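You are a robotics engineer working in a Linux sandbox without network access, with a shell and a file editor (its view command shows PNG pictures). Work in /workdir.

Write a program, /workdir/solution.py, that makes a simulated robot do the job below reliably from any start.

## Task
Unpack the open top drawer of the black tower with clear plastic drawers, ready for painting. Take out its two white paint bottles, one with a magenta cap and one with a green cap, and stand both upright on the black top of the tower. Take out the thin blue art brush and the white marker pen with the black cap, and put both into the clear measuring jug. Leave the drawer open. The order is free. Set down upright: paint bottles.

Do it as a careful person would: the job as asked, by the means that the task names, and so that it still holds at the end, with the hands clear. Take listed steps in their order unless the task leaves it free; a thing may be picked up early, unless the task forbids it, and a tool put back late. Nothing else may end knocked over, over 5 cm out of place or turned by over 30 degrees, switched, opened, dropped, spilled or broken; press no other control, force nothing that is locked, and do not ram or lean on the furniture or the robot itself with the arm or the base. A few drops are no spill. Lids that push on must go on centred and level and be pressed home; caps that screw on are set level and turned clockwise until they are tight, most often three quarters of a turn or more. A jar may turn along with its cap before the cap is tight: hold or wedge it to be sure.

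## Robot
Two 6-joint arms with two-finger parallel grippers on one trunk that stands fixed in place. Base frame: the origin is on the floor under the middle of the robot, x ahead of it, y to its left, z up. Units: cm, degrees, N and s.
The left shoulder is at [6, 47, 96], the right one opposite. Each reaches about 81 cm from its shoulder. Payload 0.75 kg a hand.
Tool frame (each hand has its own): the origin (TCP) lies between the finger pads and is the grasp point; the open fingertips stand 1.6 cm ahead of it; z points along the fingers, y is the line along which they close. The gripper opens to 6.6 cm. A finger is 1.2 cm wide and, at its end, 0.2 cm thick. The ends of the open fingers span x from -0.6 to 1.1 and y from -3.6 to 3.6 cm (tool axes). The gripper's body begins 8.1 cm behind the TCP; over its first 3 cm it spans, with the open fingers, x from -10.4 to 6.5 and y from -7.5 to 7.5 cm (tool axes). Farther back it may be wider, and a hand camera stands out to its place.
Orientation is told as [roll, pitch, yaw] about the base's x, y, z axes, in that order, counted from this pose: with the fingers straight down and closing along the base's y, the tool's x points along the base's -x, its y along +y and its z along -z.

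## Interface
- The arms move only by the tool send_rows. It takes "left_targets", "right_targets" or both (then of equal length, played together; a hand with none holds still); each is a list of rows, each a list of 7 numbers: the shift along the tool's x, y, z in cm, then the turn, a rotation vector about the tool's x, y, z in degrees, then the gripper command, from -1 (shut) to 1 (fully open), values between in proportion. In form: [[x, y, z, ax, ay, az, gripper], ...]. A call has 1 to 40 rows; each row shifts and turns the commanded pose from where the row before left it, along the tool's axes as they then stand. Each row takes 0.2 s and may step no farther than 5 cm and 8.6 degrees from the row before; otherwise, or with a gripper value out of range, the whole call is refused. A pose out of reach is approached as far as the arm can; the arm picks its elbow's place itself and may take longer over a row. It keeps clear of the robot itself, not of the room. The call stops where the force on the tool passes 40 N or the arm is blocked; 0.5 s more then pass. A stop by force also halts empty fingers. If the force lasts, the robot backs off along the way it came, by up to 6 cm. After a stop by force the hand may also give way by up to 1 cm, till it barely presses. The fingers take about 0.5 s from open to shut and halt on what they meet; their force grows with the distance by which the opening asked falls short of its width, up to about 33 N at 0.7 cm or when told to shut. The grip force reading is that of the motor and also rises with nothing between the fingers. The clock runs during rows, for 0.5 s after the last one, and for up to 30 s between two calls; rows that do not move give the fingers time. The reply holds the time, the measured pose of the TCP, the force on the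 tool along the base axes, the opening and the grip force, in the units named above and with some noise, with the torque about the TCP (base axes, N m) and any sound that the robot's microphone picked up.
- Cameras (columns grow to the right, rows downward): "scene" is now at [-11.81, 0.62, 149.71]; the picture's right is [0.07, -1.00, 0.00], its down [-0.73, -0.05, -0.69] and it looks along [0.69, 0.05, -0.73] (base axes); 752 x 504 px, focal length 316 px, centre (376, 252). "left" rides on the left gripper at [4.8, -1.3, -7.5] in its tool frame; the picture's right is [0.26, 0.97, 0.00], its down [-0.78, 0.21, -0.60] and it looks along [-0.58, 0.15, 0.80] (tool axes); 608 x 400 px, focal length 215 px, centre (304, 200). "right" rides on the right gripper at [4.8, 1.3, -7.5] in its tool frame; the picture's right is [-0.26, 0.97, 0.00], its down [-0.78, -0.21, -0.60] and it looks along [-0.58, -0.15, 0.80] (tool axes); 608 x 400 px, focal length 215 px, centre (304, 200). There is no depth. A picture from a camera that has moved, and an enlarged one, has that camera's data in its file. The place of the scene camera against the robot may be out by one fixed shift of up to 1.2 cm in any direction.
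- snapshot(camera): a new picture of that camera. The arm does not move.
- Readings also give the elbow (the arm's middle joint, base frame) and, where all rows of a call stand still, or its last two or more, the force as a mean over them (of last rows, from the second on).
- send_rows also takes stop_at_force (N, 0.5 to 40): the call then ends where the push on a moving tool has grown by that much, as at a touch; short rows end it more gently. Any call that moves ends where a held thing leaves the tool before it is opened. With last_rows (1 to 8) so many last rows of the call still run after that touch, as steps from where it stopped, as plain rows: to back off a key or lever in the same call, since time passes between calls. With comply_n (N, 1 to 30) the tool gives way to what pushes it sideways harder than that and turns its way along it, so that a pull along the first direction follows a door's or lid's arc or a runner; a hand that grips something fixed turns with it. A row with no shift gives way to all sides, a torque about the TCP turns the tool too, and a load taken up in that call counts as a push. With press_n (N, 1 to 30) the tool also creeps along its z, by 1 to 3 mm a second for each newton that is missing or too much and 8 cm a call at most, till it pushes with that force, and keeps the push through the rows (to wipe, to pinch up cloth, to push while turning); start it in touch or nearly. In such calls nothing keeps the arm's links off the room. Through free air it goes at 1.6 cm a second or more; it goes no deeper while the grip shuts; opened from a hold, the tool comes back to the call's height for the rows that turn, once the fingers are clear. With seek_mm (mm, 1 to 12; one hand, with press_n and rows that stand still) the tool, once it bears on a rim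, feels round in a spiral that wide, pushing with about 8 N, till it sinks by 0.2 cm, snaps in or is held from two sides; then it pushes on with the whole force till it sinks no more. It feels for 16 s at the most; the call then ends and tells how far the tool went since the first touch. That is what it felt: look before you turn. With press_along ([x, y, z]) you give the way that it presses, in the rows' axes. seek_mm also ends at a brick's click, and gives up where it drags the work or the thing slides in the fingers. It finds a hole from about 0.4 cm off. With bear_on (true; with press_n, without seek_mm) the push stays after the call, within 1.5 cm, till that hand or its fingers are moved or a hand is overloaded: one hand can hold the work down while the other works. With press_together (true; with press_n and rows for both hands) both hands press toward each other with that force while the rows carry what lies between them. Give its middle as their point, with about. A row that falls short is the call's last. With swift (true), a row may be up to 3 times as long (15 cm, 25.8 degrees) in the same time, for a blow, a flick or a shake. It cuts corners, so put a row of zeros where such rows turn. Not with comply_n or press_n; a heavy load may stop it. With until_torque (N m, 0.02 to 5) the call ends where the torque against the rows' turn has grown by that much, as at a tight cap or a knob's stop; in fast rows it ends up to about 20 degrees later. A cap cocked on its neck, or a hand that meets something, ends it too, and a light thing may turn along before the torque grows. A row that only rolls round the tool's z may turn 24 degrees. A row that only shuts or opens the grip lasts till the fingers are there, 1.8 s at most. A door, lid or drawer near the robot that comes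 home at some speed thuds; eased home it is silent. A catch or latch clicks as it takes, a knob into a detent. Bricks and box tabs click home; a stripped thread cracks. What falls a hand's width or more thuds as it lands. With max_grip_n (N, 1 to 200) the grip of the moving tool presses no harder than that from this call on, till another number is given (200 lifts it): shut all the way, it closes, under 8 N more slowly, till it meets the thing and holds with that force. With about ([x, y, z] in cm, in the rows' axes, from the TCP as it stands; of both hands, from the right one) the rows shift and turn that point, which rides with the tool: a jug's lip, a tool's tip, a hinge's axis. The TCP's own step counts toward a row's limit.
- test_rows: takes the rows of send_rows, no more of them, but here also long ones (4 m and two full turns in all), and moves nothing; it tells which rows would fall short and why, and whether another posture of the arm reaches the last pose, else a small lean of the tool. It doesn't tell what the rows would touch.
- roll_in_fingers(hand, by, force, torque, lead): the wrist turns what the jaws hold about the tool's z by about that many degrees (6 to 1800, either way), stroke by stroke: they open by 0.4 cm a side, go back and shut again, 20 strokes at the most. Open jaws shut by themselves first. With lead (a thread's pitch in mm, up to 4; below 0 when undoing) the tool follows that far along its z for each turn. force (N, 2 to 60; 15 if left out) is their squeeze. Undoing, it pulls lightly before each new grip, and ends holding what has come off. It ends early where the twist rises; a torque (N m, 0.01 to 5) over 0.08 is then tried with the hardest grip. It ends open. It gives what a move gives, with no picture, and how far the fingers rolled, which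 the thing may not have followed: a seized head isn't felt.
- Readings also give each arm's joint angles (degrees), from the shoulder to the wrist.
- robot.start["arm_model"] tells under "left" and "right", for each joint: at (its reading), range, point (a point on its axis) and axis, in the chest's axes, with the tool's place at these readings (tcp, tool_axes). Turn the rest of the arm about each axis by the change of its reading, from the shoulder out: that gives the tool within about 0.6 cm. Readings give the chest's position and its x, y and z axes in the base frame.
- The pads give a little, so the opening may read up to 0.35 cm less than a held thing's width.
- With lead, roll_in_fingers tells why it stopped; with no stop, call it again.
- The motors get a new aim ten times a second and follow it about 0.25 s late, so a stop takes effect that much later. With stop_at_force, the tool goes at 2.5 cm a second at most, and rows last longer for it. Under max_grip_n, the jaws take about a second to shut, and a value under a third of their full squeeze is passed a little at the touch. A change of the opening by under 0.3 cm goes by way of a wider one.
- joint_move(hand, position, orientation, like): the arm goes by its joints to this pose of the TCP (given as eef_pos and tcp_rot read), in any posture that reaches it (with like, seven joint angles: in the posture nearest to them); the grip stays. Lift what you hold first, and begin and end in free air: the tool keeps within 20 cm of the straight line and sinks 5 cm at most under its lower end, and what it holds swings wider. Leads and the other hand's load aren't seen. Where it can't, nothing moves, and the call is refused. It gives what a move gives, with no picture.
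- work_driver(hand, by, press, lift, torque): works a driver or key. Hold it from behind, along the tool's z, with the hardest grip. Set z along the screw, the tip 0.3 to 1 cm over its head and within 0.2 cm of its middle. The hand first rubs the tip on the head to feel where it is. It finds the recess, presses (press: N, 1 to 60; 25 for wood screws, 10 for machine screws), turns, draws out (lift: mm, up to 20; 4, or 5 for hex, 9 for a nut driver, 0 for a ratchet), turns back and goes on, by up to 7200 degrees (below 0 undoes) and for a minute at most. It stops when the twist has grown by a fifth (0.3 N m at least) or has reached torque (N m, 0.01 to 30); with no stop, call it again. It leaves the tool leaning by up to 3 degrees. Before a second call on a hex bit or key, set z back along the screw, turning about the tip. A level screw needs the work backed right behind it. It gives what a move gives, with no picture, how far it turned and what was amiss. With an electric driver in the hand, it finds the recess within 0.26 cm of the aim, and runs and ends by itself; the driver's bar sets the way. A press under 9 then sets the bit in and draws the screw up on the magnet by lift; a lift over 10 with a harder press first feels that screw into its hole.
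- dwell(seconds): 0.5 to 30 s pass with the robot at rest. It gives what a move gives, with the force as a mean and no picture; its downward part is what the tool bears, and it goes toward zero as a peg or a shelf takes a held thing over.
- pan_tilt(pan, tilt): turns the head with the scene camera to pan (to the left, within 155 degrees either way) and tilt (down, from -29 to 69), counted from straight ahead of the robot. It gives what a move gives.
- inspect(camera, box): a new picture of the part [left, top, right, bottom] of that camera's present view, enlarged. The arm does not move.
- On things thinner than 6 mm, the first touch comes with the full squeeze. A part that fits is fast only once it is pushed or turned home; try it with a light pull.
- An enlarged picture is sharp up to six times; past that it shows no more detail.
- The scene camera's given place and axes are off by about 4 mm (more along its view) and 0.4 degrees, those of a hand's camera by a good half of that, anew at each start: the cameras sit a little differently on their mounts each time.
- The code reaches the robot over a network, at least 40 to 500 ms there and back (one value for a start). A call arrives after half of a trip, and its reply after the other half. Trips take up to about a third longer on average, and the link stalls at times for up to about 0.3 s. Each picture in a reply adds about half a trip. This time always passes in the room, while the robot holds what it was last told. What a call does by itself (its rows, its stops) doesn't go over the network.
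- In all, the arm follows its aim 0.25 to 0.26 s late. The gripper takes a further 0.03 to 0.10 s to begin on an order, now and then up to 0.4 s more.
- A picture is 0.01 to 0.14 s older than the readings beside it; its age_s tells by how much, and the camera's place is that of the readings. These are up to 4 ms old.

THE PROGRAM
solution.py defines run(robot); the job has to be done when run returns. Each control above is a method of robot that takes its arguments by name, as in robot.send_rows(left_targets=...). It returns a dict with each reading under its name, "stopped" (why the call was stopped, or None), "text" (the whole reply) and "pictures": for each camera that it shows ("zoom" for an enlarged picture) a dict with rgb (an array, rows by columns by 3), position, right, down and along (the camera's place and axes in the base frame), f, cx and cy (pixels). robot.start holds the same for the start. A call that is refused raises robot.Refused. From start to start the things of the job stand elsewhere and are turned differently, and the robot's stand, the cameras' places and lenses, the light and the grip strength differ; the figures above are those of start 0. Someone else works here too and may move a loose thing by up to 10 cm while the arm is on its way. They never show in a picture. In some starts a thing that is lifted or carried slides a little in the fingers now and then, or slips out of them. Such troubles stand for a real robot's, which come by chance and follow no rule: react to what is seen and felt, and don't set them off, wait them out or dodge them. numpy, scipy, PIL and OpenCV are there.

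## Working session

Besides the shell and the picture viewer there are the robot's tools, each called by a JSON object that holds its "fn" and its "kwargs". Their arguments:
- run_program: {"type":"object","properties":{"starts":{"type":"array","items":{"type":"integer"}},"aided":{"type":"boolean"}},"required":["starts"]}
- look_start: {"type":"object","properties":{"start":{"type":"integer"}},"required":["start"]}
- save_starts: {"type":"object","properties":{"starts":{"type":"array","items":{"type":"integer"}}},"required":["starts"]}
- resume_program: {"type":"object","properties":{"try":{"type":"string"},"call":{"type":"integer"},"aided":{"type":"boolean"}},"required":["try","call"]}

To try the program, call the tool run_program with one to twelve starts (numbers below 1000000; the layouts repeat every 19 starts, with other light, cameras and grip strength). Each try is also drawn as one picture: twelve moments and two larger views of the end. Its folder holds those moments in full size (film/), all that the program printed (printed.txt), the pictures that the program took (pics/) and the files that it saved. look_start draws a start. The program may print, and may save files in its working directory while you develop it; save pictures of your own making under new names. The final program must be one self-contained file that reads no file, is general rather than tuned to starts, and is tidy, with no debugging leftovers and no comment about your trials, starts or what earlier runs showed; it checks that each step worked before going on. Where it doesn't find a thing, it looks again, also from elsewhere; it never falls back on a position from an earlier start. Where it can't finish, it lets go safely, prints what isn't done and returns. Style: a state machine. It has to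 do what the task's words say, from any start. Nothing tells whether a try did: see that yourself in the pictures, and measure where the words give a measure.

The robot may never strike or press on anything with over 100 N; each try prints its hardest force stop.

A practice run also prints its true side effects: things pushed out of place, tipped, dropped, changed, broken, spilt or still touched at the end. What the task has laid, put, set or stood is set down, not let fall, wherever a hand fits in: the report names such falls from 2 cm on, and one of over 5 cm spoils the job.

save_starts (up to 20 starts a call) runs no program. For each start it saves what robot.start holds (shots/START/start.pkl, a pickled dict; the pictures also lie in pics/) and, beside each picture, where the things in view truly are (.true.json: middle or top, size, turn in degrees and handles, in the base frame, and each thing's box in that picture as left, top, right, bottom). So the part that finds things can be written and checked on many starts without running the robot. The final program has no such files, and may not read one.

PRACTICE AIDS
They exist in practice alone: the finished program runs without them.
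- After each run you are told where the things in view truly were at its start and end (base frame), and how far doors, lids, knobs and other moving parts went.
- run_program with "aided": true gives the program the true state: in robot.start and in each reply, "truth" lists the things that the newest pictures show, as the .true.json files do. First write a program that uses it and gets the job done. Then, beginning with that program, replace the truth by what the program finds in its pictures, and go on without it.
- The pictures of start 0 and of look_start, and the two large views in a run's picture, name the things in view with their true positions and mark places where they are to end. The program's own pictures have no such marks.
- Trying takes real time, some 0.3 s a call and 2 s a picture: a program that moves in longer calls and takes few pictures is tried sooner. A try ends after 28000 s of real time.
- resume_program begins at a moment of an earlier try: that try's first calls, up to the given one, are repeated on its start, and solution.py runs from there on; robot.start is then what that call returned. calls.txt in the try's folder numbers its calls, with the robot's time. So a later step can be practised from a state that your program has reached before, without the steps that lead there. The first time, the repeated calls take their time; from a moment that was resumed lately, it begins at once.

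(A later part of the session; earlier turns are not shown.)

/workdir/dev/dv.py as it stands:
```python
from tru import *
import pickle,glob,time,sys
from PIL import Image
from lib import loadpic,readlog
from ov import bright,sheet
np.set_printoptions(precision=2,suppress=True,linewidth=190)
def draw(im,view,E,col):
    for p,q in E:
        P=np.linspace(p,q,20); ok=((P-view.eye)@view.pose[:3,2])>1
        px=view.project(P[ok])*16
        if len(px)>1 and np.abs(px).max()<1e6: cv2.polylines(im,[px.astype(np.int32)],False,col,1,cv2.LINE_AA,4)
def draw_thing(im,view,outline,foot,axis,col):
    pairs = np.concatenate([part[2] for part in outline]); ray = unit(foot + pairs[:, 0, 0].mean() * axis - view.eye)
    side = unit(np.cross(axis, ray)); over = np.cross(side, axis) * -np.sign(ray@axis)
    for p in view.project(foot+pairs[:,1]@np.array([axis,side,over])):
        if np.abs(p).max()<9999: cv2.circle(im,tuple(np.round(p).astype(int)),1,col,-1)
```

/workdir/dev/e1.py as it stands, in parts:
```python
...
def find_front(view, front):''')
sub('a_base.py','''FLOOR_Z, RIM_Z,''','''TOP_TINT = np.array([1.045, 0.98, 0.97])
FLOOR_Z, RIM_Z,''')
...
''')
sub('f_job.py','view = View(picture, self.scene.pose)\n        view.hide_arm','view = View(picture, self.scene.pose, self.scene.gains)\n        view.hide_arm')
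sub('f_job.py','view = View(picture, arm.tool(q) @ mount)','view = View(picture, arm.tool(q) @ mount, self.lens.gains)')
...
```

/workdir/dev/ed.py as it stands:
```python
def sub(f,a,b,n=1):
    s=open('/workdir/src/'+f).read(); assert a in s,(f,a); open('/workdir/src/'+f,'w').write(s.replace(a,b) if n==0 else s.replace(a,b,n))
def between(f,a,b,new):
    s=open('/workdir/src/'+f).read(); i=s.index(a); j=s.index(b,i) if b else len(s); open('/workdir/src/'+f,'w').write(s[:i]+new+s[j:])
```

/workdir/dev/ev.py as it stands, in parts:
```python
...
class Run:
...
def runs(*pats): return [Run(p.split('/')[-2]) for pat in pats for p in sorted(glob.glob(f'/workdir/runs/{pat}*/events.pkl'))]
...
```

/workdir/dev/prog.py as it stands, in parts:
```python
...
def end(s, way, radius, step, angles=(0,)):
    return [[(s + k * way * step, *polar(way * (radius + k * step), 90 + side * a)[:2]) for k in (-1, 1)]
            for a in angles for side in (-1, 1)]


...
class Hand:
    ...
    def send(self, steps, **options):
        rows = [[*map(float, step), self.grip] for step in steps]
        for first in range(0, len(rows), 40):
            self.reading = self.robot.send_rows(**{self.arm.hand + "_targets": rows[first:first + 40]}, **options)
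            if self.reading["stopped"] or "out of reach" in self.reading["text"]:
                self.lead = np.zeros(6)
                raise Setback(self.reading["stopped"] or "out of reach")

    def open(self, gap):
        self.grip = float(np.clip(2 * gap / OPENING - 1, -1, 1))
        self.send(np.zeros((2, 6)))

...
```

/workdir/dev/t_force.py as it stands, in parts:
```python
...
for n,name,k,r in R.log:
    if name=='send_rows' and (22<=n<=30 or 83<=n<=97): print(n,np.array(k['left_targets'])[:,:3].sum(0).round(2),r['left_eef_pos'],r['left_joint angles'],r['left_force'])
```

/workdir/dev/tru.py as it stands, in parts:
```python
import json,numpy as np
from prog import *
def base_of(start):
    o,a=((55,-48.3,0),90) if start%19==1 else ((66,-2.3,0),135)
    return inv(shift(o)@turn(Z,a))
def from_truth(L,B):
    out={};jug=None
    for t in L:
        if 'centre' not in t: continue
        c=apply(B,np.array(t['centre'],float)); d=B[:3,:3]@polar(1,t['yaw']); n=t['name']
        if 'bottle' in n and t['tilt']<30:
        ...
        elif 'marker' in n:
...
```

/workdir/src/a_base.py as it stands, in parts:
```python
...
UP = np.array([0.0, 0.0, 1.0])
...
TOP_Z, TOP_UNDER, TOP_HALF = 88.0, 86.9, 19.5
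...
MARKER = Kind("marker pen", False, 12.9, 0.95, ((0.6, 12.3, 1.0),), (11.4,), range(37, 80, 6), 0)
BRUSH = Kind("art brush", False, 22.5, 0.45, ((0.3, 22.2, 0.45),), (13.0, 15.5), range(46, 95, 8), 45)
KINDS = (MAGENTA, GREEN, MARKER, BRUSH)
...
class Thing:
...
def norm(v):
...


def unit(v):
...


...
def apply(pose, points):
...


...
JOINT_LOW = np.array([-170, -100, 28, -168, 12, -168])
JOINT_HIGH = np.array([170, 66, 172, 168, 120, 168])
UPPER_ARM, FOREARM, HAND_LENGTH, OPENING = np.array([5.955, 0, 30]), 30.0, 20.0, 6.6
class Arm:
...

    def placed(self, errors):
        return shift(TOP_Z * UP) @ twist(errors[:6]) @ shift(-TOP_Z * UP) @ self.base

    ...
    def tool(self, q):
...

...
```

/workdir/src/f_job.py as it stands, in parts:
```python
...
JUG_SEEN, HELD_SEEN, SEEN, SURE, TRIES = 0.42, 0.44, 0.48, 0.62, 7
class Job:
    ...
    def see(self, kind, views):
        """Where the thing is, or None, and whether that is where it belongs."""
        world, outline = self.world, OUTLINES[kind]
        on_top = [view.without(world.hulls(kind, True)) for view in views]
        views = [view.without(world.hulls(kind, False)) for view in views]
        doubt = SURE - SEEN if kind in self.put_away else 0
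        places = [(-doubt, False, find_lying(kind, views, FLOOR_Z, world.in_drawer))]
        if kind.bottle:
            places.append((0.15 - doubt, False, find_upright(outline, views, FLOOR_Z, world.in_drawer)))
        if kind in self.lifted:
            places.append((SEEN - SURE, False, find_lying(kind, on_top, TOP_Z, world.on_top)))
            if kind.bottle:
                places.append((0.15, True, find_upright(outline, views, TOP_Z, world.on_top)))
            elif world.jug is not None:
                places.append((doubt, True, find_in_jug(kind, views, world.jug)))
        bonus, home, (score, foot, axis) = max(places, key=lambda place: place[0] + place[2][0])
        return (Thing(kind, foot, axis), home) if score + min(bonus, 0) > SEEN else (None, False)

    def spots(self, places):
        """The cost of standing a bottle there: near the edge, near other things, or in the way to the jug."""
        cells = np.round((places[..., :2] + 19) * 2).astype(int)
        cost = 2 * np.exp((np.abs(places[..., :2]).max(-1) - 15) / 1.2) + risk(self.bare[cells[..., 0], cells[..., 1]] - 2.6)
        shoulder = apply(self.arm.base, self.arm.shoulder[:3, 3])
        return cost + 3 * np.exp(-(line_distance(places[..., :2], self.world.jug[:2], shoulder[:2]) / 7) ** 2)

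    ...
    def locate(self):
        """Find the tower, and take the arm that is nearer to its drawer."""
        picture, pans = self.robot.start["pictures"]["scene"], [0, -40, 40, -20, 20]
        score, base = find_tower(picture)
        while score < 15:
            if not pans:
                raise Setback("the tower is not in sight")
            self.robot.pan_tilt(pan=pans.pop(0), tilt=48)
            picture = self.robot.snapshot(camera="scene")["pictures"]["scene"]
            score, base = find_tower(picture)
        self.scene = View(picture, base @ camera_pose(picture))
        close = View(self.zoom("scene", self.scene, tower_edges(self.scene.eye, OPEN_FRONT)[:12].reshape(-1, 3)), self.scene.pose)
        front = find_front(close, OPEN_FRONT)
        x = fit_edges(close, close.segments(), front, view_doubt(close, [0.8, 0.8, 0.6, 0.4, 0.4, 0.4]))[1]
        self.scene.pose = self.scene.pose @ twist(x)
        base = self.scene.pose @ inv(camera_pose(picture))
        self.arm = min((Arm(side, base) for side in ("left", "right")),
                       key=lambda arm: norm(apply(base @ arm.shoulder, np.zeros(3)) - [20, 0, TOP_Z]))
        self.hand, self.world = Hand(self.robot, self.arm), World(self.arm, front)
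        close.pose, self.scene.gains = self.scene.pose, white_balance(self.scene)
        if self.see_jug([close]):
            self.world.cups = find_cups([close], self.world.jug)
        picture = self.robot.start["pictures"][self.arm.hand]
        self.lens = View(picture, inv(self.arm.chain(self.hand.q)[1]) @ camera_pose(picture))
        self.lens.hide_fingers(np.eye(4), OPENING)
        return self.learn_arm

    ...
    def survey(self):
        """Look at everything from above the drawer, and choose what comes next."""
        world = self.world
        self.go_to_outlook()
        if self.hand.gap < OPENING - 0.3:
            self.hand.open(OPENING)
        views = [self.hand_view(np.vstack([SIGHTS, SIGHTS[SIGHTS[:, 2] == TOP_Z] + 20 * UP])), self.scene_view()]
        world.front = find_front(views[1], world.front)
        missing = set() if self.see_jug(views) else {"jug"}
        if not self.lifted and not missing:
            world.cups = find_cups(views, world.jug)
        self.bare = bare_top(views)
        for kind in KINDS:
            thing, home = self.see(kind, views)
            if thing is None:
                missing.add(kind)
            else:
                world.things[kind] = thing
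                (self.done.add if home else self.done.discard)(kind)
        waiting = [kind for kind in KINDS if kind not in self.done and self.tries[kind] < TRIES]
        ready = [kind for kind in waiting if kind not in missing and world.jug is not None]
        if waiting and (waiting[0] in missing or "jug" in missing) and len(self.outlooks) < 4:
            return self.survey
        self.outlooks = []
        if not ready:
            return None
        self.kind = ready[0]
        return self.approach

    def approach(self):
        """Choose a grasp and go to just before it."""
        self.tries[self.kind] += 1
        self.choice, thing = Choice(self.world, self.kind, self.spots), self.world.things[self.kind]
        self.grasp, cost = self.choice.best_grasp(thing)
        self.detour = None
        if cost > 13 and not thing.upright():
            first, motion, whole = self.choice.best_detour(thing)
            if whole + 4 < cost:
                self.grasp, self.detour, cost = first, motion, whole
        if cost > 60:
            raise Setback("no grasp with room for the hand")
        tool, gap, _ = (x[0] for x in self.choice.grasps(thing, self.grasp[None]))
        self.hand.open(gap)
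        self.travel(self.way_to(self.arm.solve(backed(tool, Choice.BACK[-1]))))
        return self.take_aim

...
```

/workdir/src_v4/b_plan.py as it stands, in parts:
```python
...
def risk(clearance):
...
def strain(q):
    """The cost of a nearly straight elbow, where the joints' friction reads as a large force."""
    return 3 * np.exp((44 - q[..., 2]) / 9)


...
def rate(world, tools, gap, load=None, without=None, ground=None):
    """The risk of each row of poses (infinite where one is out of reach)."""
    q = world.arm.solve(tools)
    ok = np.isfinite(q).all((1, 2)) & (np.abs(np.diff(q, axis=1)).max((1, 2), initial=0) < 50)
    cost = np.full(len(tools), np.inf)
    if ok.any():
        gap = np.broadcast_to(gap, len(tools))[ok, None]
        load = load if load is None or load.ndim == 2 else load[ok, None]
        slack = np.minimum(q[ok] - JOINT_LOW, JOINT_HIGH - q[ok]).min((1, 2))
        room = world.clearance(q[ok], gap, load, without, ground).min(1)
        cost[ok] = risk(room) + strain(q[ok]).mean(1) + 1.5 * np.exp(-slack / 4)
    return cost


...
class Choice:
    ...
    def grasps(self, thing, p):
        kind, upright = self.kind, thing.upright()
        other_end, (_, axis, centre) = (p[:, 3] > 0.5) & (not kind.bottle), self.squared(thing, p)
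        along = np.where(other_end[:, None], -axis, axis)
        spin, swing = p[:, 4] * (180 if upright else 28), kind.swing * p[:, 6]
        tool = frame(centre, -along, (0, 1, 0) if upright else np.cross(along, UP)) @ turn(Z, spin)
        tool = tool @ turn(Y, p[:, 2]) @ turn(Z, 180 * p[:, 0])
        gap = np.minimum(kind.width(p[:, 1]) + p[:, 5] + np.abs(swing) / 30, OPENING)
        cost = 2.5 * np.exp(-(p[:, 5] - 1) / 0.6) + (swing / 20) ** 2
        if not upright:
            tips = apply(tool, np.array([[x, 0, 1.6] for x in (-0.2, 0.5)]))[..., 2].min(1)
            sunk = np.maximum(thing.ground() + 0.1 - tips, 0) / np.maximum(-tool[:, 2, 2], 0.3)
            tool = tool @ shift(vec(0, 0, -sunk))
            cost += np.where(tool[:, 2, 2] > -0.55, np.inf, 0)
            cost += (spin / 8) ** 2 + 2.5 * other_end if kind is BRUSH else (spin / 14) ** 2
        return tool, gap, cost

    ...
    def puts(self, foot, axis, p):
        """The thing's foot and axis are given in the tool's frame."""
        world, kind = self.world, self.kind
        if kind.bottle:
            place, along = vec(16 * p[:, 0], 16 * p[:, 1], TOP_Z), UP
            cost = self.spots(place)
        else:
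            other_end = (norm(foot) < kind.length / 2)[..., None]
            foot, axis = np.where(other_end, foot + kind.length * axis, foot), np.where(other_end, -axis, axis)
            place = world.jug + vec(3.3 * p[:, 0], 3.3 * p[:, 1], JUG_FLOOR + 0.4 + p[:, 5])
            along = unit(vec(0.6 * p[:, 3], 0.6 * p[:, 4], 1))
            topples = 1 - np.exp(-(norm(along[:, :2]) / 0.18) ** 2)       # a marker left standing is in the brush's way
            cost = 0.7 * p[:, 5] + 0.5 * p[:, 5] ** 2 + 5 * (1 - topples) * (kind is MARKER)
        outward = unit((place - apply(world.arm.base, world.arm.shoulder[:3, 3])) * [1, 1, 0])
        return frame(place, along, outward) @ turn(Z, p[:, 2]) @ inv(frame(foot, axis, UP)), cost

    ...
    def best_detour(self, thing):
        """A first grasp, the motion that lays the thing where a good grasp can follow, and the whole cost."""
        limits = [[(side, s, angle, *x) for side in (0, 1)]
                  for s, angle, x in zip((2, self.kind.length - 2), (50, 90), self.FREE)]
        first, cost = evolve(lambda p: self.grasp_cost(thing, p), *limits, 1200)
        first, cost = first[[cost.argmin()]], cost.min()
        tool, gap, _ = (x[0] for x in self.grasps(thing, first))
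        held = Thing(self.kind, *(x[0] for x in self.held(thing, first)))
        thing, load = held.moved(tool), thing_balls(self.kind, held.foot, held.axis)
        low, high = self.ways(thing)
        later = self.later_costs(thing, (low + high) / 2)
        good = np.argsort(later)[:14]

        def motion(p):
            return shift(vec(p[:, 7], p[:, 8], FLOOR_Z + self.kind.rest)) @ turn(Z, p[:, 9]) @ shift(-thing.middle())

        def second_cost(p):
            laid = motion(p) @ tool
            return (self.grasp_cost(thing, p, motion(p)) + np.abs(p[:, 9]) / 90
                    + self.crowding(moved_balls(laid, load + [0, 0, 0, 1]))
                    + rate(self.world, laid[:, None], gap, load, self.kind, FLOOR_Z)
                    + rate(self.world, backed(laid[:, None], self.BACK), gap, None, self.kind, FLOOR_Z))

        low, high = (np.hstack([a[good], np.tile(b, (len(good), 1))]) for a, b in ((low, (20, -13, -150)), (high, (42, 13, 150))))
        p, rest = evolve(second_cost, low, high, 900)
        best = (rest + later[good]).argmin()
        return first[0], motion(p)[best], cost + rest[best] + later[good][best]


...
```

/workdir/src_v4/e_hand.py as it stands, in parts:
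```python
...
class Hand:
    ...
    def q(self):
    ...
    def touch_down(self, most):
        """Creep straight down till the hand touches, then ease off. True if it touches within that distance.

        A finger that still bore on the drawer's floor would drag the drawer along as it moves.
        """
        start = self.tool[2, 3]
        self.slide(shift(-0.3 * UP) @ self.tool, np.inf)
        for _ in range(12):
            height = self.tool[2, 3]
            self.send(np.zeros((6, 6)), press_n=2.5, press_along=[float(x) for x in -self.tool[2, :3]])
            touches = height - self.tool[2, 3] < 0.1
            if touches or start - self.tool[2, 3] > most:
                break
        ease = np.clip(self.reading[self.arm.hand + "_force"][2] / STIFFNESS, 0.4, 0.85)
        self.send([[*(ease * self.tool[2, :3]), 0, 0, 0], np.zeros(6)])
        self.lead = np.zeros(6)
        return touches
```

```bash
cd /workdir/dev; sed -n 255,286p ../runs/017_start39/trace.txt | cut -c1-220; grep -n -B3 -A3 "out of reach" ../runs/017_start51/trace.txt | cut -c1-200; cat t_plan.py
```

```text
[155]    end survey tcp [ 16.94  29.84 120.19] q [ 28.2 -39.2 104.6  12.9  78.8  75.6] gap 6.56 front 47.2 cpu 6.2
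[155] == approach art brush
[155]    best_grasp [ 0.   15.5  86.    0.35  0.41  3.4   0.21] cost 9.4
[157]    end approach tcp [33.49  1.41 73.52] q [ 37.2  57.9  59.5 -11.1  56.2 125.7] gap 4.59 front 47.2 cpu 3.5
[157] == take_aim art brush
[158]    calibrate 11.5 [ 0.03 -0.    0.14  0.    0.04  0.06]
[158]    find_near art bru [35] 0.92 [17.8 -0.3 66.6] [ 1. -0.  0.]
[158]    find_lying art bru 66.5 [35] 0.90 [18.01 -0.24 66.95] [ 1. -0.  0.]
[158]    end take_aim tcp [33.52  1.39 73.38] q [ 37.2  57.9  59.5 -11.1  56.2 125.7] gap 4.59 front 47.2 cpu 0.5
[158] == approach art brush
[158]    best_grasp [ 0.   15.5  86.    0.19  0.43  2.79  0.23] cost 9.0
[160]    end approach tcp [33.43  1.1  73.68] q [ 37.2  56.8  61.4 -12.3  53.8 125. ] gap 4.01 front 47.2 cpu 2.8
[160] == take_aim art brush
[161]    calibrate 11.9 [-0.03  0.02  0.03 -0.   -0.04  0.05]
[161]    find_near art bru [36] 0.91 [17.89 -0.32 66.53] [ 1.   -0.01  0.  ]
[161]    find_lying art bru 66.5 [36] 0.88 [17.99 -0.25 66.95] [ 1. -0.  0.]
[161]    end take_aim tcp [33.4   1.07 73.65] q [ 37.2  56.8  61.4 -12.3  53.8 125. ] gap 4.01 front 47.2 cpu 0.6
[161] == approach art brush
[161]    best_grasp [ 0.   15.5  86.    0.08  0.44  3.    0.24] cost 9.3
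[163]    end approach tcp [33.55  0.76 74.28] q [ 37.1  56.5  60.7 -12.1  54.3 123.8] gap 4.28 front 47.2 cpu 3.5
[163] == take_aim art brush
[164]    calibrate 12.4 [-0.03 -0.01  0.04  0.07  0.03  0.06]
[164]    find_near art bru [37] 0.99 [17.76 -0.31 66.59] [ 1. -0.  0.]
[164]    find_lying art bru 66.5 [37] 0.97 [17.97 -0.25 66.95] [ 1. -0.  0.]
[164]    end take_aim tcp [33.52  0.75 74.25] q [ 37.1  56.5  60.7 -12.1  54.3 123.8] gap 4.28 front 47.2 cpu 0.8
[164] == take art brush
[172]    touch True from 69.15 to 68.44 tips 66.35
[176]    touch True from 68.39 to 68.15 tips 66.33
[178]    end take tcp [33.21  0.92 73.97] q [ 36.9  56.2  61.9 -12.   53.5 124. ] gap 0.0 front 47.2 cpu 0.1
[178] PRINT take: the fingers have missed the art brush
[178] == recover art brush
[178]    end recover tcp [33.21  0.92 73.97] q [ 36.9  56.2  61.9 -12.   53.5 124. ] gap 0.0 front 47.2 cpu 0.0
8-[3]    calibrate 24.0 [ 0.57  0.08  0.2  -0.62 -0.87 -0.73]
9-[5]    calibrate 18.7 [-0.16 -0.35 -0.09  0.74  1.21 -0.13]
10-[7]    end learn_arm tcp [ 60.82   3.19 129.45] q [-82.1 -54.1  99.   43.2  89.9 139.7] gap 6.62 front 47.2 cpu 3.8
11:[7] PRINT learn_arm: out of reach
12-[7] == recover None
13-[7]    end recover tcp [ 60.82   3.19 129.45] q [-82.1 -54.1  99.   43.2  89.9 139.7] gap 6.62 front 47.2 cpu 0.0
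14-[7] == survey None
from tru import *
import time,sys,os
np.set_printoptions(precision=1,suppress=True,linewidth=170)
for s in map(int,sys.argv[1:]):
    arm=Arm('right' if s==1 else 'left',base_of(s)); w=World(arm,47.2); w.things,(w.jug,h)=layout(s); w.handles=[h]
    w.cups=[np.array([-8.7,1.0,88]),np.array([-8.7,-10,88])]
    def spots(p):
        edge=np.abs(p[...,:2]).max(-1)
        sh=apply(arm.base,arm.shoulder[:3,3])
        return 3*np.exp(-(line_distance(p[...,:2],w.jug[:2],sh[:2])/7)**2)+2*np.exp((edge-15)/1.2)+np.where(norm((p-w.jug)[...,:2])<8,np.inf,0)
    q=np.array([-36.9,-1.3,61,0,120,-36.8]) if s!=1 else np.array([0,-19.2,90.8,0,108.9,0])
    print('start',s,'jug',w.jug[:2],flush=True)
    for k in KINDS:
        if k.bottle and 'ONLY' in os.environ: del w.things[k]; continue
        t0=time.time(); c=Choice(w,k,spots); th=w.things[k]; p,cost=c.best_grasp(th); t1=time.time(); det=''
        if cost>13 and not th.upright():
            f,m,whole=c.best_detour(th); det='detour %.1f'%whole
            det+=' %s'%f
            if whole+4<cost: th=Thing(k,*[x[0] for x in c.squared(th,f[None])[:2]]).moved(m); w.things[k]=th; p,c2=c.best_grasp(th); det+=' then %.1f'%c2
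        tool,gap,_=[x[0] for x in c.grasps(th,p[None])]; held=Thing(k,*[x[0] for x in c.held(th,p[None])]); foot,axis=held.foot,held.axis
        qg=arm.solve(tool); pp,pc=c.best_put(held,qg); put=c.puts(foot,axis,pp[None])[0][0]; t2=time.time()
        qp=arm.solve(put); load=thing_balls(k,foot,axis); wd=k.width(p[1])
        p1=plan_path(w,q,arm.solve(backed(tool,6.5)),gap); t3=time.time()
        p2=plan_path(w,arm.solve(shift(3*UP)@tool),arm.solve(shift(3.5*UP)@put),wd-.3,held); t4=time.time()
        c1=p1 is not None and w.clearance(even(p1,200),gap).min(); c2=p2 is not None and w.clearance(even(p2,200),wd-.3,load,k).min()
        w.things[k]=held.moved(put)
        print(' %-7s cost %4.1f put %4.1f'%(k.name[:7],cost,pc),p,'t %.0f'%(t1-t0),'clr %.1f %.1f paths %.1f %.1f'%(w.clearance(qg,gap,None,k,FLOOR_Z),w.clearance(qp,wd,load,k,TOP_Z),c1,c2),'elbow %.0f %.0f'%(qg[2],qp[2]),'foot',w.things[k].foot,'h %.1f'%pp[5],det,flush=True)
        q=arm.solve(backed(put,6.5))
        if k is MARKER: del w.things[k]
```

```bash
cd /workdir/dev; python3 - <<'E'
import pickle
s=pickle.load(open('/workdir/shots/1/start.pkl','rb'))
for h in('left','right'): print([(j['at'],j['range']) for j in s['arm_model'][h]['joints']] if 'joints' in s['arm_model'][h] else s['arm_model'][h])
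from ev import *
for run,a,b in (('017_start51',6,7),('017_start49',158,163)):
    R=Run(run)
    for n,name,k,r in R.log:
        if a<=n<=b and name=='send_rows': print(n,len(k['left_targets']),r['left_joint angles'],r['text'][:330].replace('\n',' ') if 'reach' in r['text'] else '')
for R in runs('00','01'):
    for n,name,k,r in R.log:
        if 'reach' in r.get('text',''): 
            i=r['text'].index('reach'); print(R.run,n,r['text'][max(i-80,0):i+200].replace('\n',' '))
E
```

```text
{'at': [0.09, -19.22, 0.0, 90.76, -0.1, 108.93, 0.09], 'range': [[-175.0, 175.0], [-104.0, 70.0], [0.0, 0.0], [2.0, 178.0], [-175.0, 175.0], [-105.0, 126.0], [-175.0, 175.0]], 'point': [[6.0, 47.0, -4.81], [6.0, 47.0, 0.0], [6.0, 47.0, 0.0], [1.75, 47.01, 30.29], [20.72, 46.98, 36.62], [30.2, 46.96, 39.79], [30.12, 46.98, 29.31]], 'axis': [[0.0, 0.0, -1.0], [0.0015, 1.0, 0.0], [0.0, 0.0, 0.0], [0.0015, 1.0, 0.0], [-0.9485, 0.0014, -0.3167], [0.001, 1.0, 0.0017], [0.0082, -0.0017, 1.0]], 'slides': [False, False, False, False, False, False, False], 'tcp': [30.05, 47.0, 19.81], 'tool_axes': [[-1.0, -0.0015, 0.0074], [-0.0015, 1.0, 0.0017], [-0.0074, 0.0017, -1.0]]}
{'at': [35.46, -12.41, 0.0, 72.92, -0.02, 119.78, 35.43], 'range': [[-175.0, 175.0], [-104.0, 70.0], [0.0, 0.0], [2.0, 178.0], [-175.0, 175.0], [-105.0, 126.0], [-175.0, 175.0]], 'point': [[6.0, -47.0, -4.8], [6.0, -47.0, 0.0], [6.0, -47.0, 0.0], [5.49, -47.36, 30.58], [19.67, -37.26, 40.42], [26.76, -32.21, 45.35], [26.72, -32.25, 34.87]], 'axis': [[0.0, 0.0, 1.0], [-0.5802, 0.8145, 0.0], [0.0, 0.0, 0.0], [-0.5802, 0.8145, 0.0], [0.709, 0.505, 0.4923], [-0.58, 0.8146, -0.0003], [-0.004, -0.0033, -1.0]], 'slides': [False, False, False, False, False, False, False], 'tcp': [26.68, -32.28, 25.37], 'tool_axes': [[-1.0, 0.0004,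 0.0032], [0.0004, 1.0, -0.0033], [-0.0032, -0.0033, -1.0]]}
6 40 [35.5, -34.8, 0.0, 94.6, -2.4, 81.8, -36.2] 
7 27 [82.1, -54.1, 0.0, 99.0, -43.2, 89.9, -139.7] time_s: 41.9 left_eef_pos: [21.03, 38.27, 129.39] left_tcp_rot: [10.0, 58.5, 162.4] left_force: [-0.4, -2.0, 3.2] left_ft_torque: [0.23, 0.16, 0.29] left_grip_width: 6.62 left_grasp_force: 0.0 left_joint angles: [82.1, -54.1, 0.0, 99.0, -43.2, 89.9, -139.7] left_elbow: [3.15, 67.74, 118.38] left hand out of reach, approached as 
158 2 [31.1, 64.9, 0.0, 64.0, -45.2, 26.4, -84.5] 
159 2 [31.1, 65.0, 0.0, 64.0, -45.5, 26.2, -84.0] 
160 6 [31.1, 65.4, 0.0, 63.6, -46.2, 25.9, -83.4] 
161 6 [31.1, 65.6, 0.0, 63.3, -46.5, 25.8, -83.3] 
162 2 [31.1, 65.6, 0.0, 63.3, -46.3, 25.8, -83.7] 
163 2 [31.0, 65.6, 0.0, 63.3, -45.0, 26.0, -84.6] 
017_start51 7 , 99.0, -43.2, 89.9, -139.7] left_elbow: [3.15, 67.74, 118.38] left hand out of reach, approached as far as the arm can: row 26 (row 26: joint 5 at its end (1 is at the shoulder); short by 0.6 cm and 5.0 degrees) right_eef_pos: [30.02, -47.06, 115.87] right_tcp_rot: [0.1, 0.4, 0.
```

```bash
cd /workdir/dev; cat > t_move.py <<'E'
from ev import *
np.set_printoptions(precision=1,suppress=True,linewidth=200)
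for R in runs(*sys.argv[1:]):
    h='right' if R.start%19==1 else 'left'; last={}; tcp=None; S=[e for e in R.ev if e[1]=='state']
    for n,name,k,r in R.log:
        before=tcp
        if h+'_eef_pos' in r: tcp=np.array(r[h+'_eef_pos']); g=r[h+'_grip_width']
        for t in r.get('truth') or []:
            if t['name'] in('art brush','marker pen','measuring jug','magenta paint bottle','sea green paint bottle') and 'centre' in t:
                c=np.array(t['centre']); nm=t['name']
                if nm in last and norm(c-last[nm][0])>1.2 and abs(c[2]-last[nm][0][2])<.4 and (abs(c[2]-73.9)<.2 or c[2]<67.8 or abs(c[2]-95.3)<.25):
                    st=[s for s in S if s[0]>=n]
                    print(R.run,nm,'calls',last[nm][1],n,'t',last[nm][2],r.get('time_s'),'by',(c-last[nm][0]),'z',c[2],'tcp dist before %.1f after %.1f'%(norm(before-last[nm][0]),norm(tcp-last[nm][0])),st[0][2:4] if st else '')
                last[nm]=(c,n,r.get('time_s'))
E
python3 t_move.py 008 009 011 012 013 017
```

```text
008_start0 art brush calls 116 117 t 214.3 218.7 by [-3.9 -2.8  0. ] z 67.0 tcp dist before 43.3 after 9.5 ('approach', 'art brush')
008_start0 art brush calls 118 119 t None 224.2 by [-2.5 -1.9  0. ] z 67.0 tcp dist before 10.9 after 43.6 ('survey', 'art brush')
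009_start1 sea green paint bottle calls 90 91 t 210.4 220.0 by [ 0.4  1.4 -0.2] z 95.4 tcp dist before 10.5 after 42.5 ('survey', 'green paint bottle')
009_start1 art brush calls 159 160 t 372.3 373.6 by [ 1.2  0.7 -0.1] z 66.9 tcp dist before 2.8 after 2.8 ('take', 'marker pen')
011_start6 magenta paint bottle calls 22 23 t 63.2 64.6 by [-1.5  1.2 -0.2] z 95.4 tcp dist before 7.1 after 7.0 ('set_down', 'magenta paint bottle')
012_start11 art brush calls 111 112 t 331.0 337.7 by [-6.9  1.8  0. ] z 67.0 tcp dist before 50.5 after 8.7 ('approach', 'art brush')
012_start16 marker pen calls 121 122 t None 321.2 by [ 1.9 -3.2 -0.1] z 95.4 tcp dist before 28.2 after 15.3 ('carry', 'art brush')
013_start30 art brush calls 103 104 t 305.6 306.8 by [ 1.2 -1.7 -0.1] z 66.9 tcp dist before 4.6 after 5.1 ('take', 'art brush')
013_start36 art brush calls 174 175 t None 512.1 by [-3.   5.5  0. ] z 67.0 tcp dist before 10.1 after 7.5 ('take', 'art brush')
017_start26 art brush calls 116 117 t 368.5 376.4 by [0.4 9.  0. ] z 67.0 tcp dist before 41.4 after 9.3 ('approach', 'art brush')
017_start30 art brush calls 119 120 t 348.0 354.6 by [-5.1 -5.7  0. ] z 67.0 tcp dist before 51.6 after 9.7 ('approach', 'art brush')
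017_start39 art brush calls 164 165 t None 447.0 by [-6.5  4.   0. ] z 67.0 tcp dist before 9.2 after 6.8 ('take', 'art brush')
017_start39 art brush calls 165 166 t 447.0 448.0 by [-1.6  1.1  0. ] z 67.0 tcp dist before 7.5 after 7.2 ('take', 'art brush')
017_start46 art brush calls 94 95 t 247.6 252.8 by [-1.6  4.6  0. ] z 67.0 tcp dist before 46.8 after 9.5 ('approach', 'art brush')
017_start46 art brush calls 96 97 t None 259.8 by [-1.2  3.2  0. ] z 67.0 tcp dist before 7.7 after 41.2 ('survey', 'art brush')
017_start49 art brush calls 117 118 t 311.4 312.6 by [ 2.4 -0.6  0. ] z 67.0 tcp dist before 9.1 after 9.2 ('take', 'art brush')
017_start51 art brush calls 113 114 t 354.5 356.2 by [ 1.6 -0.5  0. ] z 67.0 tcp dist before 4.3 after 4.4 ('take', 'art brush')
017_start51 art brush calls 120 121 t 400.3 410.2 by [-5.5  4.3  0. ] z 67.0 tcp dist before 49.4 after 6.6 ('approach', 'art brush')
017_start55 marker pen calls 120 121 t None 325.9 by [ 2.1 -3.4 -0.1] z 95.4 tcp dist before 25.1 after 13.9 ('carry', 'art brush')
017_start55 measuring jug calls 126 127 t None 336.6 by [ 1.1 -1.1  0. ] z 95.2 tcp dist before 24.3 after 13.2 ('carry', 'art brush')
017_start68 art brush calls 101 102 t 304.5 311.1 by [-9.2  1.6  0. ] z 67.0 tcp dist before 50.0 after 9.0 ('approach', 'art brush')
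```

```bash
cd /workdir/dev; cat > e2.py <<'E'
from ed import *
sub('a_base.py','range(46, 95, 8), 45)','range(46, 95, 8), 18)')
sub('a_base.py','JOINT_HIGH = np.array([170, 66,','JOINT_HIGH = np.array([170, 68.8,')
sub('b_plan.py','''    """The cost of a nearly straight elbow, where the joints' friction reads as a large force."""
    return 3 * np.exp((44 - q[..., 2]) / 9)''','''    """The cost of a nearly straight elbow, of the wrist over the shoulder, and of a joint near its end."""
    shoulder, dip = np.radians(q[..., 1]), np.radians(q[..., 1] + q[..., 2] - 90)
    out = UPPER_ARM[0] * np.cos(shoulder) + UPPER_ARM[2] * np.sin(shoulder) + FOREARM * np.cos(dip)
    slack = np.maximum(np.minimum(q - JOINT_LOW, JOINT_HIGH - q).min(-1), 0)
    return 3 * np.exp((44 - q[..., 2]) / 9) + 30 * np.exp(-out / 4) + 1.5 * np.exp(-slack / 5) + 10 * np.exp(-slack / 1.1)''')
sub('b_plan.py','''        slack = np.minimum(q[ok] - JOINT_LOW, JOINT_HIGH - q[ok]).min((1, 2))
''','')
sub('b_plan.py','risk(room) + strain(q[ok]).mean(1) + 1.5 * np.exp(-slack / 4)','risk(room) + strain(q[ok]).max(1)')
sub('b_plan.py','(180 if upright else 28)','(180 if upright else 24)')
sub('b_plan.py','(swing / 20) ** 2','(swing / 10) ** 2')
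sub('b_plan.py','zip((2, self.kind.length - 2), (50, 90), self.FREE)','zip(self.kind.length * np.array([0.25, 0.85]), (50, 90), self.FREE)')
sub('b_plan.py','''            cost += (spin / 8) ** 2 + 2.5 * other_end if kind is BRUSH else (spin / 14) ** 2''','''            cost += (spin / 8) ** 2 + 2.5 * other_end if kind is BRUSH else (spin / 14) ** 2''')
sub('e_hand.py','''        start = self.tool[2, 3]
''','''        start = self.tool[2, 3]
        way = unit(0.35 * unit((self.arm.origin() - self.tool[:3, 3]) * [1, 1, 0]) - UP)    # offsets the arm's bending
''')
sub('e_hand.py','''[float(x) for x in -self.tool[2, :3]]''','''[float(x) for x in way @ self.tool[:3, :3]]''')
sub('a_base.py','''    def placed(self, errors):''','''    def origin(self):
        return apply(self.base, self.shoulder[:3, 3])

    def placed(self, errors):''')
sub('b_plan.py','apply(world.arm.base, world.arm.shoulder[:3, 3])','world.arm.origin()')
sub('f_job.py','''        shoulder = apply(self.arm.base, self.arm.shoulder[:3, 3])
''','')
sub('f_job.py','self.world.jug[:2], shoulder[:2])','self.world.jug[:2], self.arm.origin()[:2])')
sub('f_job.py','norm(apply(base @ arm.shoulder, np.zeros(3)) - [20, 0, TOP_Z])','norm(arm.origin() - [20, 0, TOP_Z])')
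sub('f_job.py','''        return (Thing(kind, foot, axis), home) if score + min(bonus, 0) > SEEN else (None, False)''','''        enough = SEEN - 0.02 * (len(self.outlooks) - 1)
        return (Thing(kind, foot, axis), home) if score + min(bonus, 0) > enough else (None, False)''')
sub('f_job.py','len(self.outlooks) < 4','len(self.outlooks) < 5')
E
python3 e2.py; python3 build.py; cat t_touch.py | head -30; export OMP_NUM_THREADS=1; (ONLY=1 python3 t_plan.py 1 11 13 12 17 > /tmp/a.txt & ONLY=1 python3 t_plan.py 16 14 2 5 18 > /tmp/b.txt; wait); cat /tmp/a.txt /tmp/b.txt
```

```text
1542 lines
from ev import *
for R in runs(*sys.argv[1:]):
    h='right' if R.start%19==1 else 'left'; out=[]; prev=None; on=False
    for n,name,k,r in R.log:
        if name!='send_rows': continue
        p=np.array(r[h+'_eef_pos'])
        if 'press_n' in k:
            if not on: out.append('\n  %d w%.1f:'%(n,r[h+'_grip_width']) if 0 else '| w%.1f:'%r[h+'_grip_width'])
            out.append('%.2f'%(prev[2]-p[2])); on=True
        else: on=False
        prev=p
    print(R.run[4:],' '.join(out))
start 1 jug [6.3 9.4]
 marker  cost 228.0 put  9.0 [ 0.  11.4 73.   0.3  0.3  3.4 -0.8] t 2 clr 1.6 1.1 paths 3.5 1.7 elbow 68 116 foot [ 4.4 11.3 91.1] h 2.1 detour 16.5 [ 0.   7.3 85.1  0.   0.4  3.4  1. ] then 10.8
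 art bru cost  7.9 put  3.5 [ 0.  15.5 86.   0.5  0.5  3.4  0.2] t 3 clr 3.0 1.7 paths 2.3 2.3 elbow 56 108 foot [ 8.2 10.4 89.8] h 0.8 
start 11 jug [10.3 10. ]
 marker  cost 13.1 put 11.7 [ 0.  11.4 67.   0.8 -0.4  3.4 -0.5] t 2 clr 2.1 1.5 paths 3.0 1.9 elbow 94 57 foot [  8.5   9.7 104.1] h 2.6 detour 13.4 [ 1.   5.8 90.   0.9 -0.4  3.4  0.9]
 art bru cost 19.1 put  1.8 [ 0.  15.5 62.   0.2  0.   3.4 -0. ] t 2 clr 2.9 2.2 paths 4.6 2.6 elbow 98 71 foot [11.9 10.2 89.1] h 0.1 detour 14.6 [ 1.   5.6 78.2  0.5 -0.8  3.4 -0.6] then 1.9
start 13 jug [11.5  8. ]
 marker  cost 11.5 put 10.5 [ 0.  11.4 67.   0.7 -0.4  3.4 -0.8] t 2 clr 2.1 1.4 paths 2.9 1.9 elbow 94 58 foot [  8.9   7.8 103.7] h 2.3 
 art bru cost 15.8 put  1.9 [ 0.  15.5 70.   0.3  0.   3.4  0. ] t 2 clr 3.0 2.3 paths 4.4 2.6 elbow 87 69 foot [11.8  8.6 89.1] h 0.1 detour 11.7 [ 1.   5.6 59.9  0.   0.7  3.4  0.8] then 1.8
start 12 jug [ 8.  -1.2]
 marker  cost 16.7 put 15.8 [ 0.  11.4 73.   1.  -0.4  3.4 -0. ] t 2 clr 2.1 1.1 paths 3.0 2.0 elbow 96 55 foot [  6.6  -1.7 104.5] h 3.0 detour 18.3 [ 1.   7.  90.   0.9 -0.4  3.4 -1. ]
 art bru cost 10.9 put  2.9 [ 1.  15.5 54.   1.  -0.3  3.1 -1. ] t 2 clr 2.3 2.1 paths 1.6 1.0 elbow 69 64 foot [  9.8  -1.  111.8] h 0.4 
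start 17 jug [9.  2.3]
 marker  cost 15.0 put 14.1 [ 0.  11.4 67.   0.8 -0.4  3.4  0.3] t 2 clr 2.1 1.3 paths 2.9 1.9 elbow 94 56 foot [  7.8   2.  104.3] h 2.7 detour 16.0 [ 0.   7.6 90.   0.4  0.4  3.4 -0.4]
 art bru cost  6.0 put  2.4 [ 1.  15.5 54.   0.2 -0.3  3.4 -0.6] t 2 clr 2.3 2.2 paths 1.5 0.3 elbow 72 67 foot [ 9.5  2.9 89.3] h 0.3 
start 16 jug [ 10.9 -10.8]
 marker  cost 15.4 put 14.3 [ 0.  11.4 73.   0.8 -0.4  3.3  0.5] t 2 clr 2.1 1.3 paths 2.9 1.9 elbow 96 56 foot [  9.1 -11.7 104.5] h 3.0 detour 16.9 [ 0.   8.  90.   0.4  0.4  3.4  0.5]
 art bru cost  3.6 put  3.3 [ 1.  15.5 70.   0.4  0.1  3.4 -0. ] t 2 clr 3.0 1.8 paths 3.5 -0.1 elbow 90 73 foot [ 12.7 -10.8  89.9] h 0.9 
start 14 jug [10.   5.2]
 marker  cost 13.5 put 12.5 [ 0.  11.4 67.   0.7 -0.4  3.4  0.1] t 2 clr 2.1 1.4 paths 2.9 1.9 elbow 94 57 foot [  8.2   5.5 104.1] h 2.5 detour 14.0 [ 0.   7.6 90.   0.4  0.4  3.4  0.7]
 art bru cost  2.9 put  2.3 [ 1.  15.5 62.   0.3  0.1  3.4  0.2] t 2 clr 2.9 2.1 paths 2.7 2.3 elbow 78 70 foot [11.6  5.  89.3] h 0.3 
start 2 jug [13.2  7.8]
 marker  cost 10.0 put  8.9 [ 0.  11.4 61.   0.6 -0.4  3.4  0.2] t 2 clr 2.1 1.4 paths 2.9 1.9 elbow 92 59 foot [ 10.6   7.6 103.1] h 1.7 
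 art bru cost  2.1 put  1.9 [ 1.  15.5 62.   0.1  0.1  3.1 -0. ] t 3 clr 2.7 2.2 paths 2.6 -0.0 elbow 85 72 foot [14.8  7.7 89.2] h 0.2 
start 5 jug [8.7 4.8]
 marker  cost 16.0 put 14.6 [ 0.  11.4 67.   0.9 -0.4  3.4  0.1] t 2 clr 2.1 1.5 paths 2.9 1.9 elbow 94 57 foot [  7.6   5.  104.7] h 3.0 detour 15.8 [ 1.   6.1 90.   1.  -0.4  3.4  0.4]
 art bru cost  4.4 put  3.3 [ 1.  15.5 70.   0.  -0.2  3.4 -0. ] t 2 clr 2.4 1.8 paths 2.7 -0.5 elbow 86 72 foot [10.5  5.5 89.8] h 0.8 
start 18 jug [13.3  9.4]
 marker  cost  9.7 put  9.0 [ 0.  11.4 67.   0.7 -0.4  3.4  0.8] t 2 clr 2.1 1.5 paths 2.9 1.9 elbow 94 62 foot [ 10.9   9.  103.4] h 2.2 
 art bru cost  5.6 put  1.5 [ 0.  15.5 54.   0.3 -0.4  3.1 -0.6] t 2 clr 1.5 2.5 paths 2.8 0.3 elbow 107 72 foot [12.2 10.  89. ] h 0.0 
```

```bash
cd /workdir/dev; python3 - <<'E'
from ed import *
sub('f_job.py','whole + 4 < cost','whole + 6 < cost')
E
python3 build.py; cp sol_wrap.py ../solution.py
```

```text
1542 lines
```

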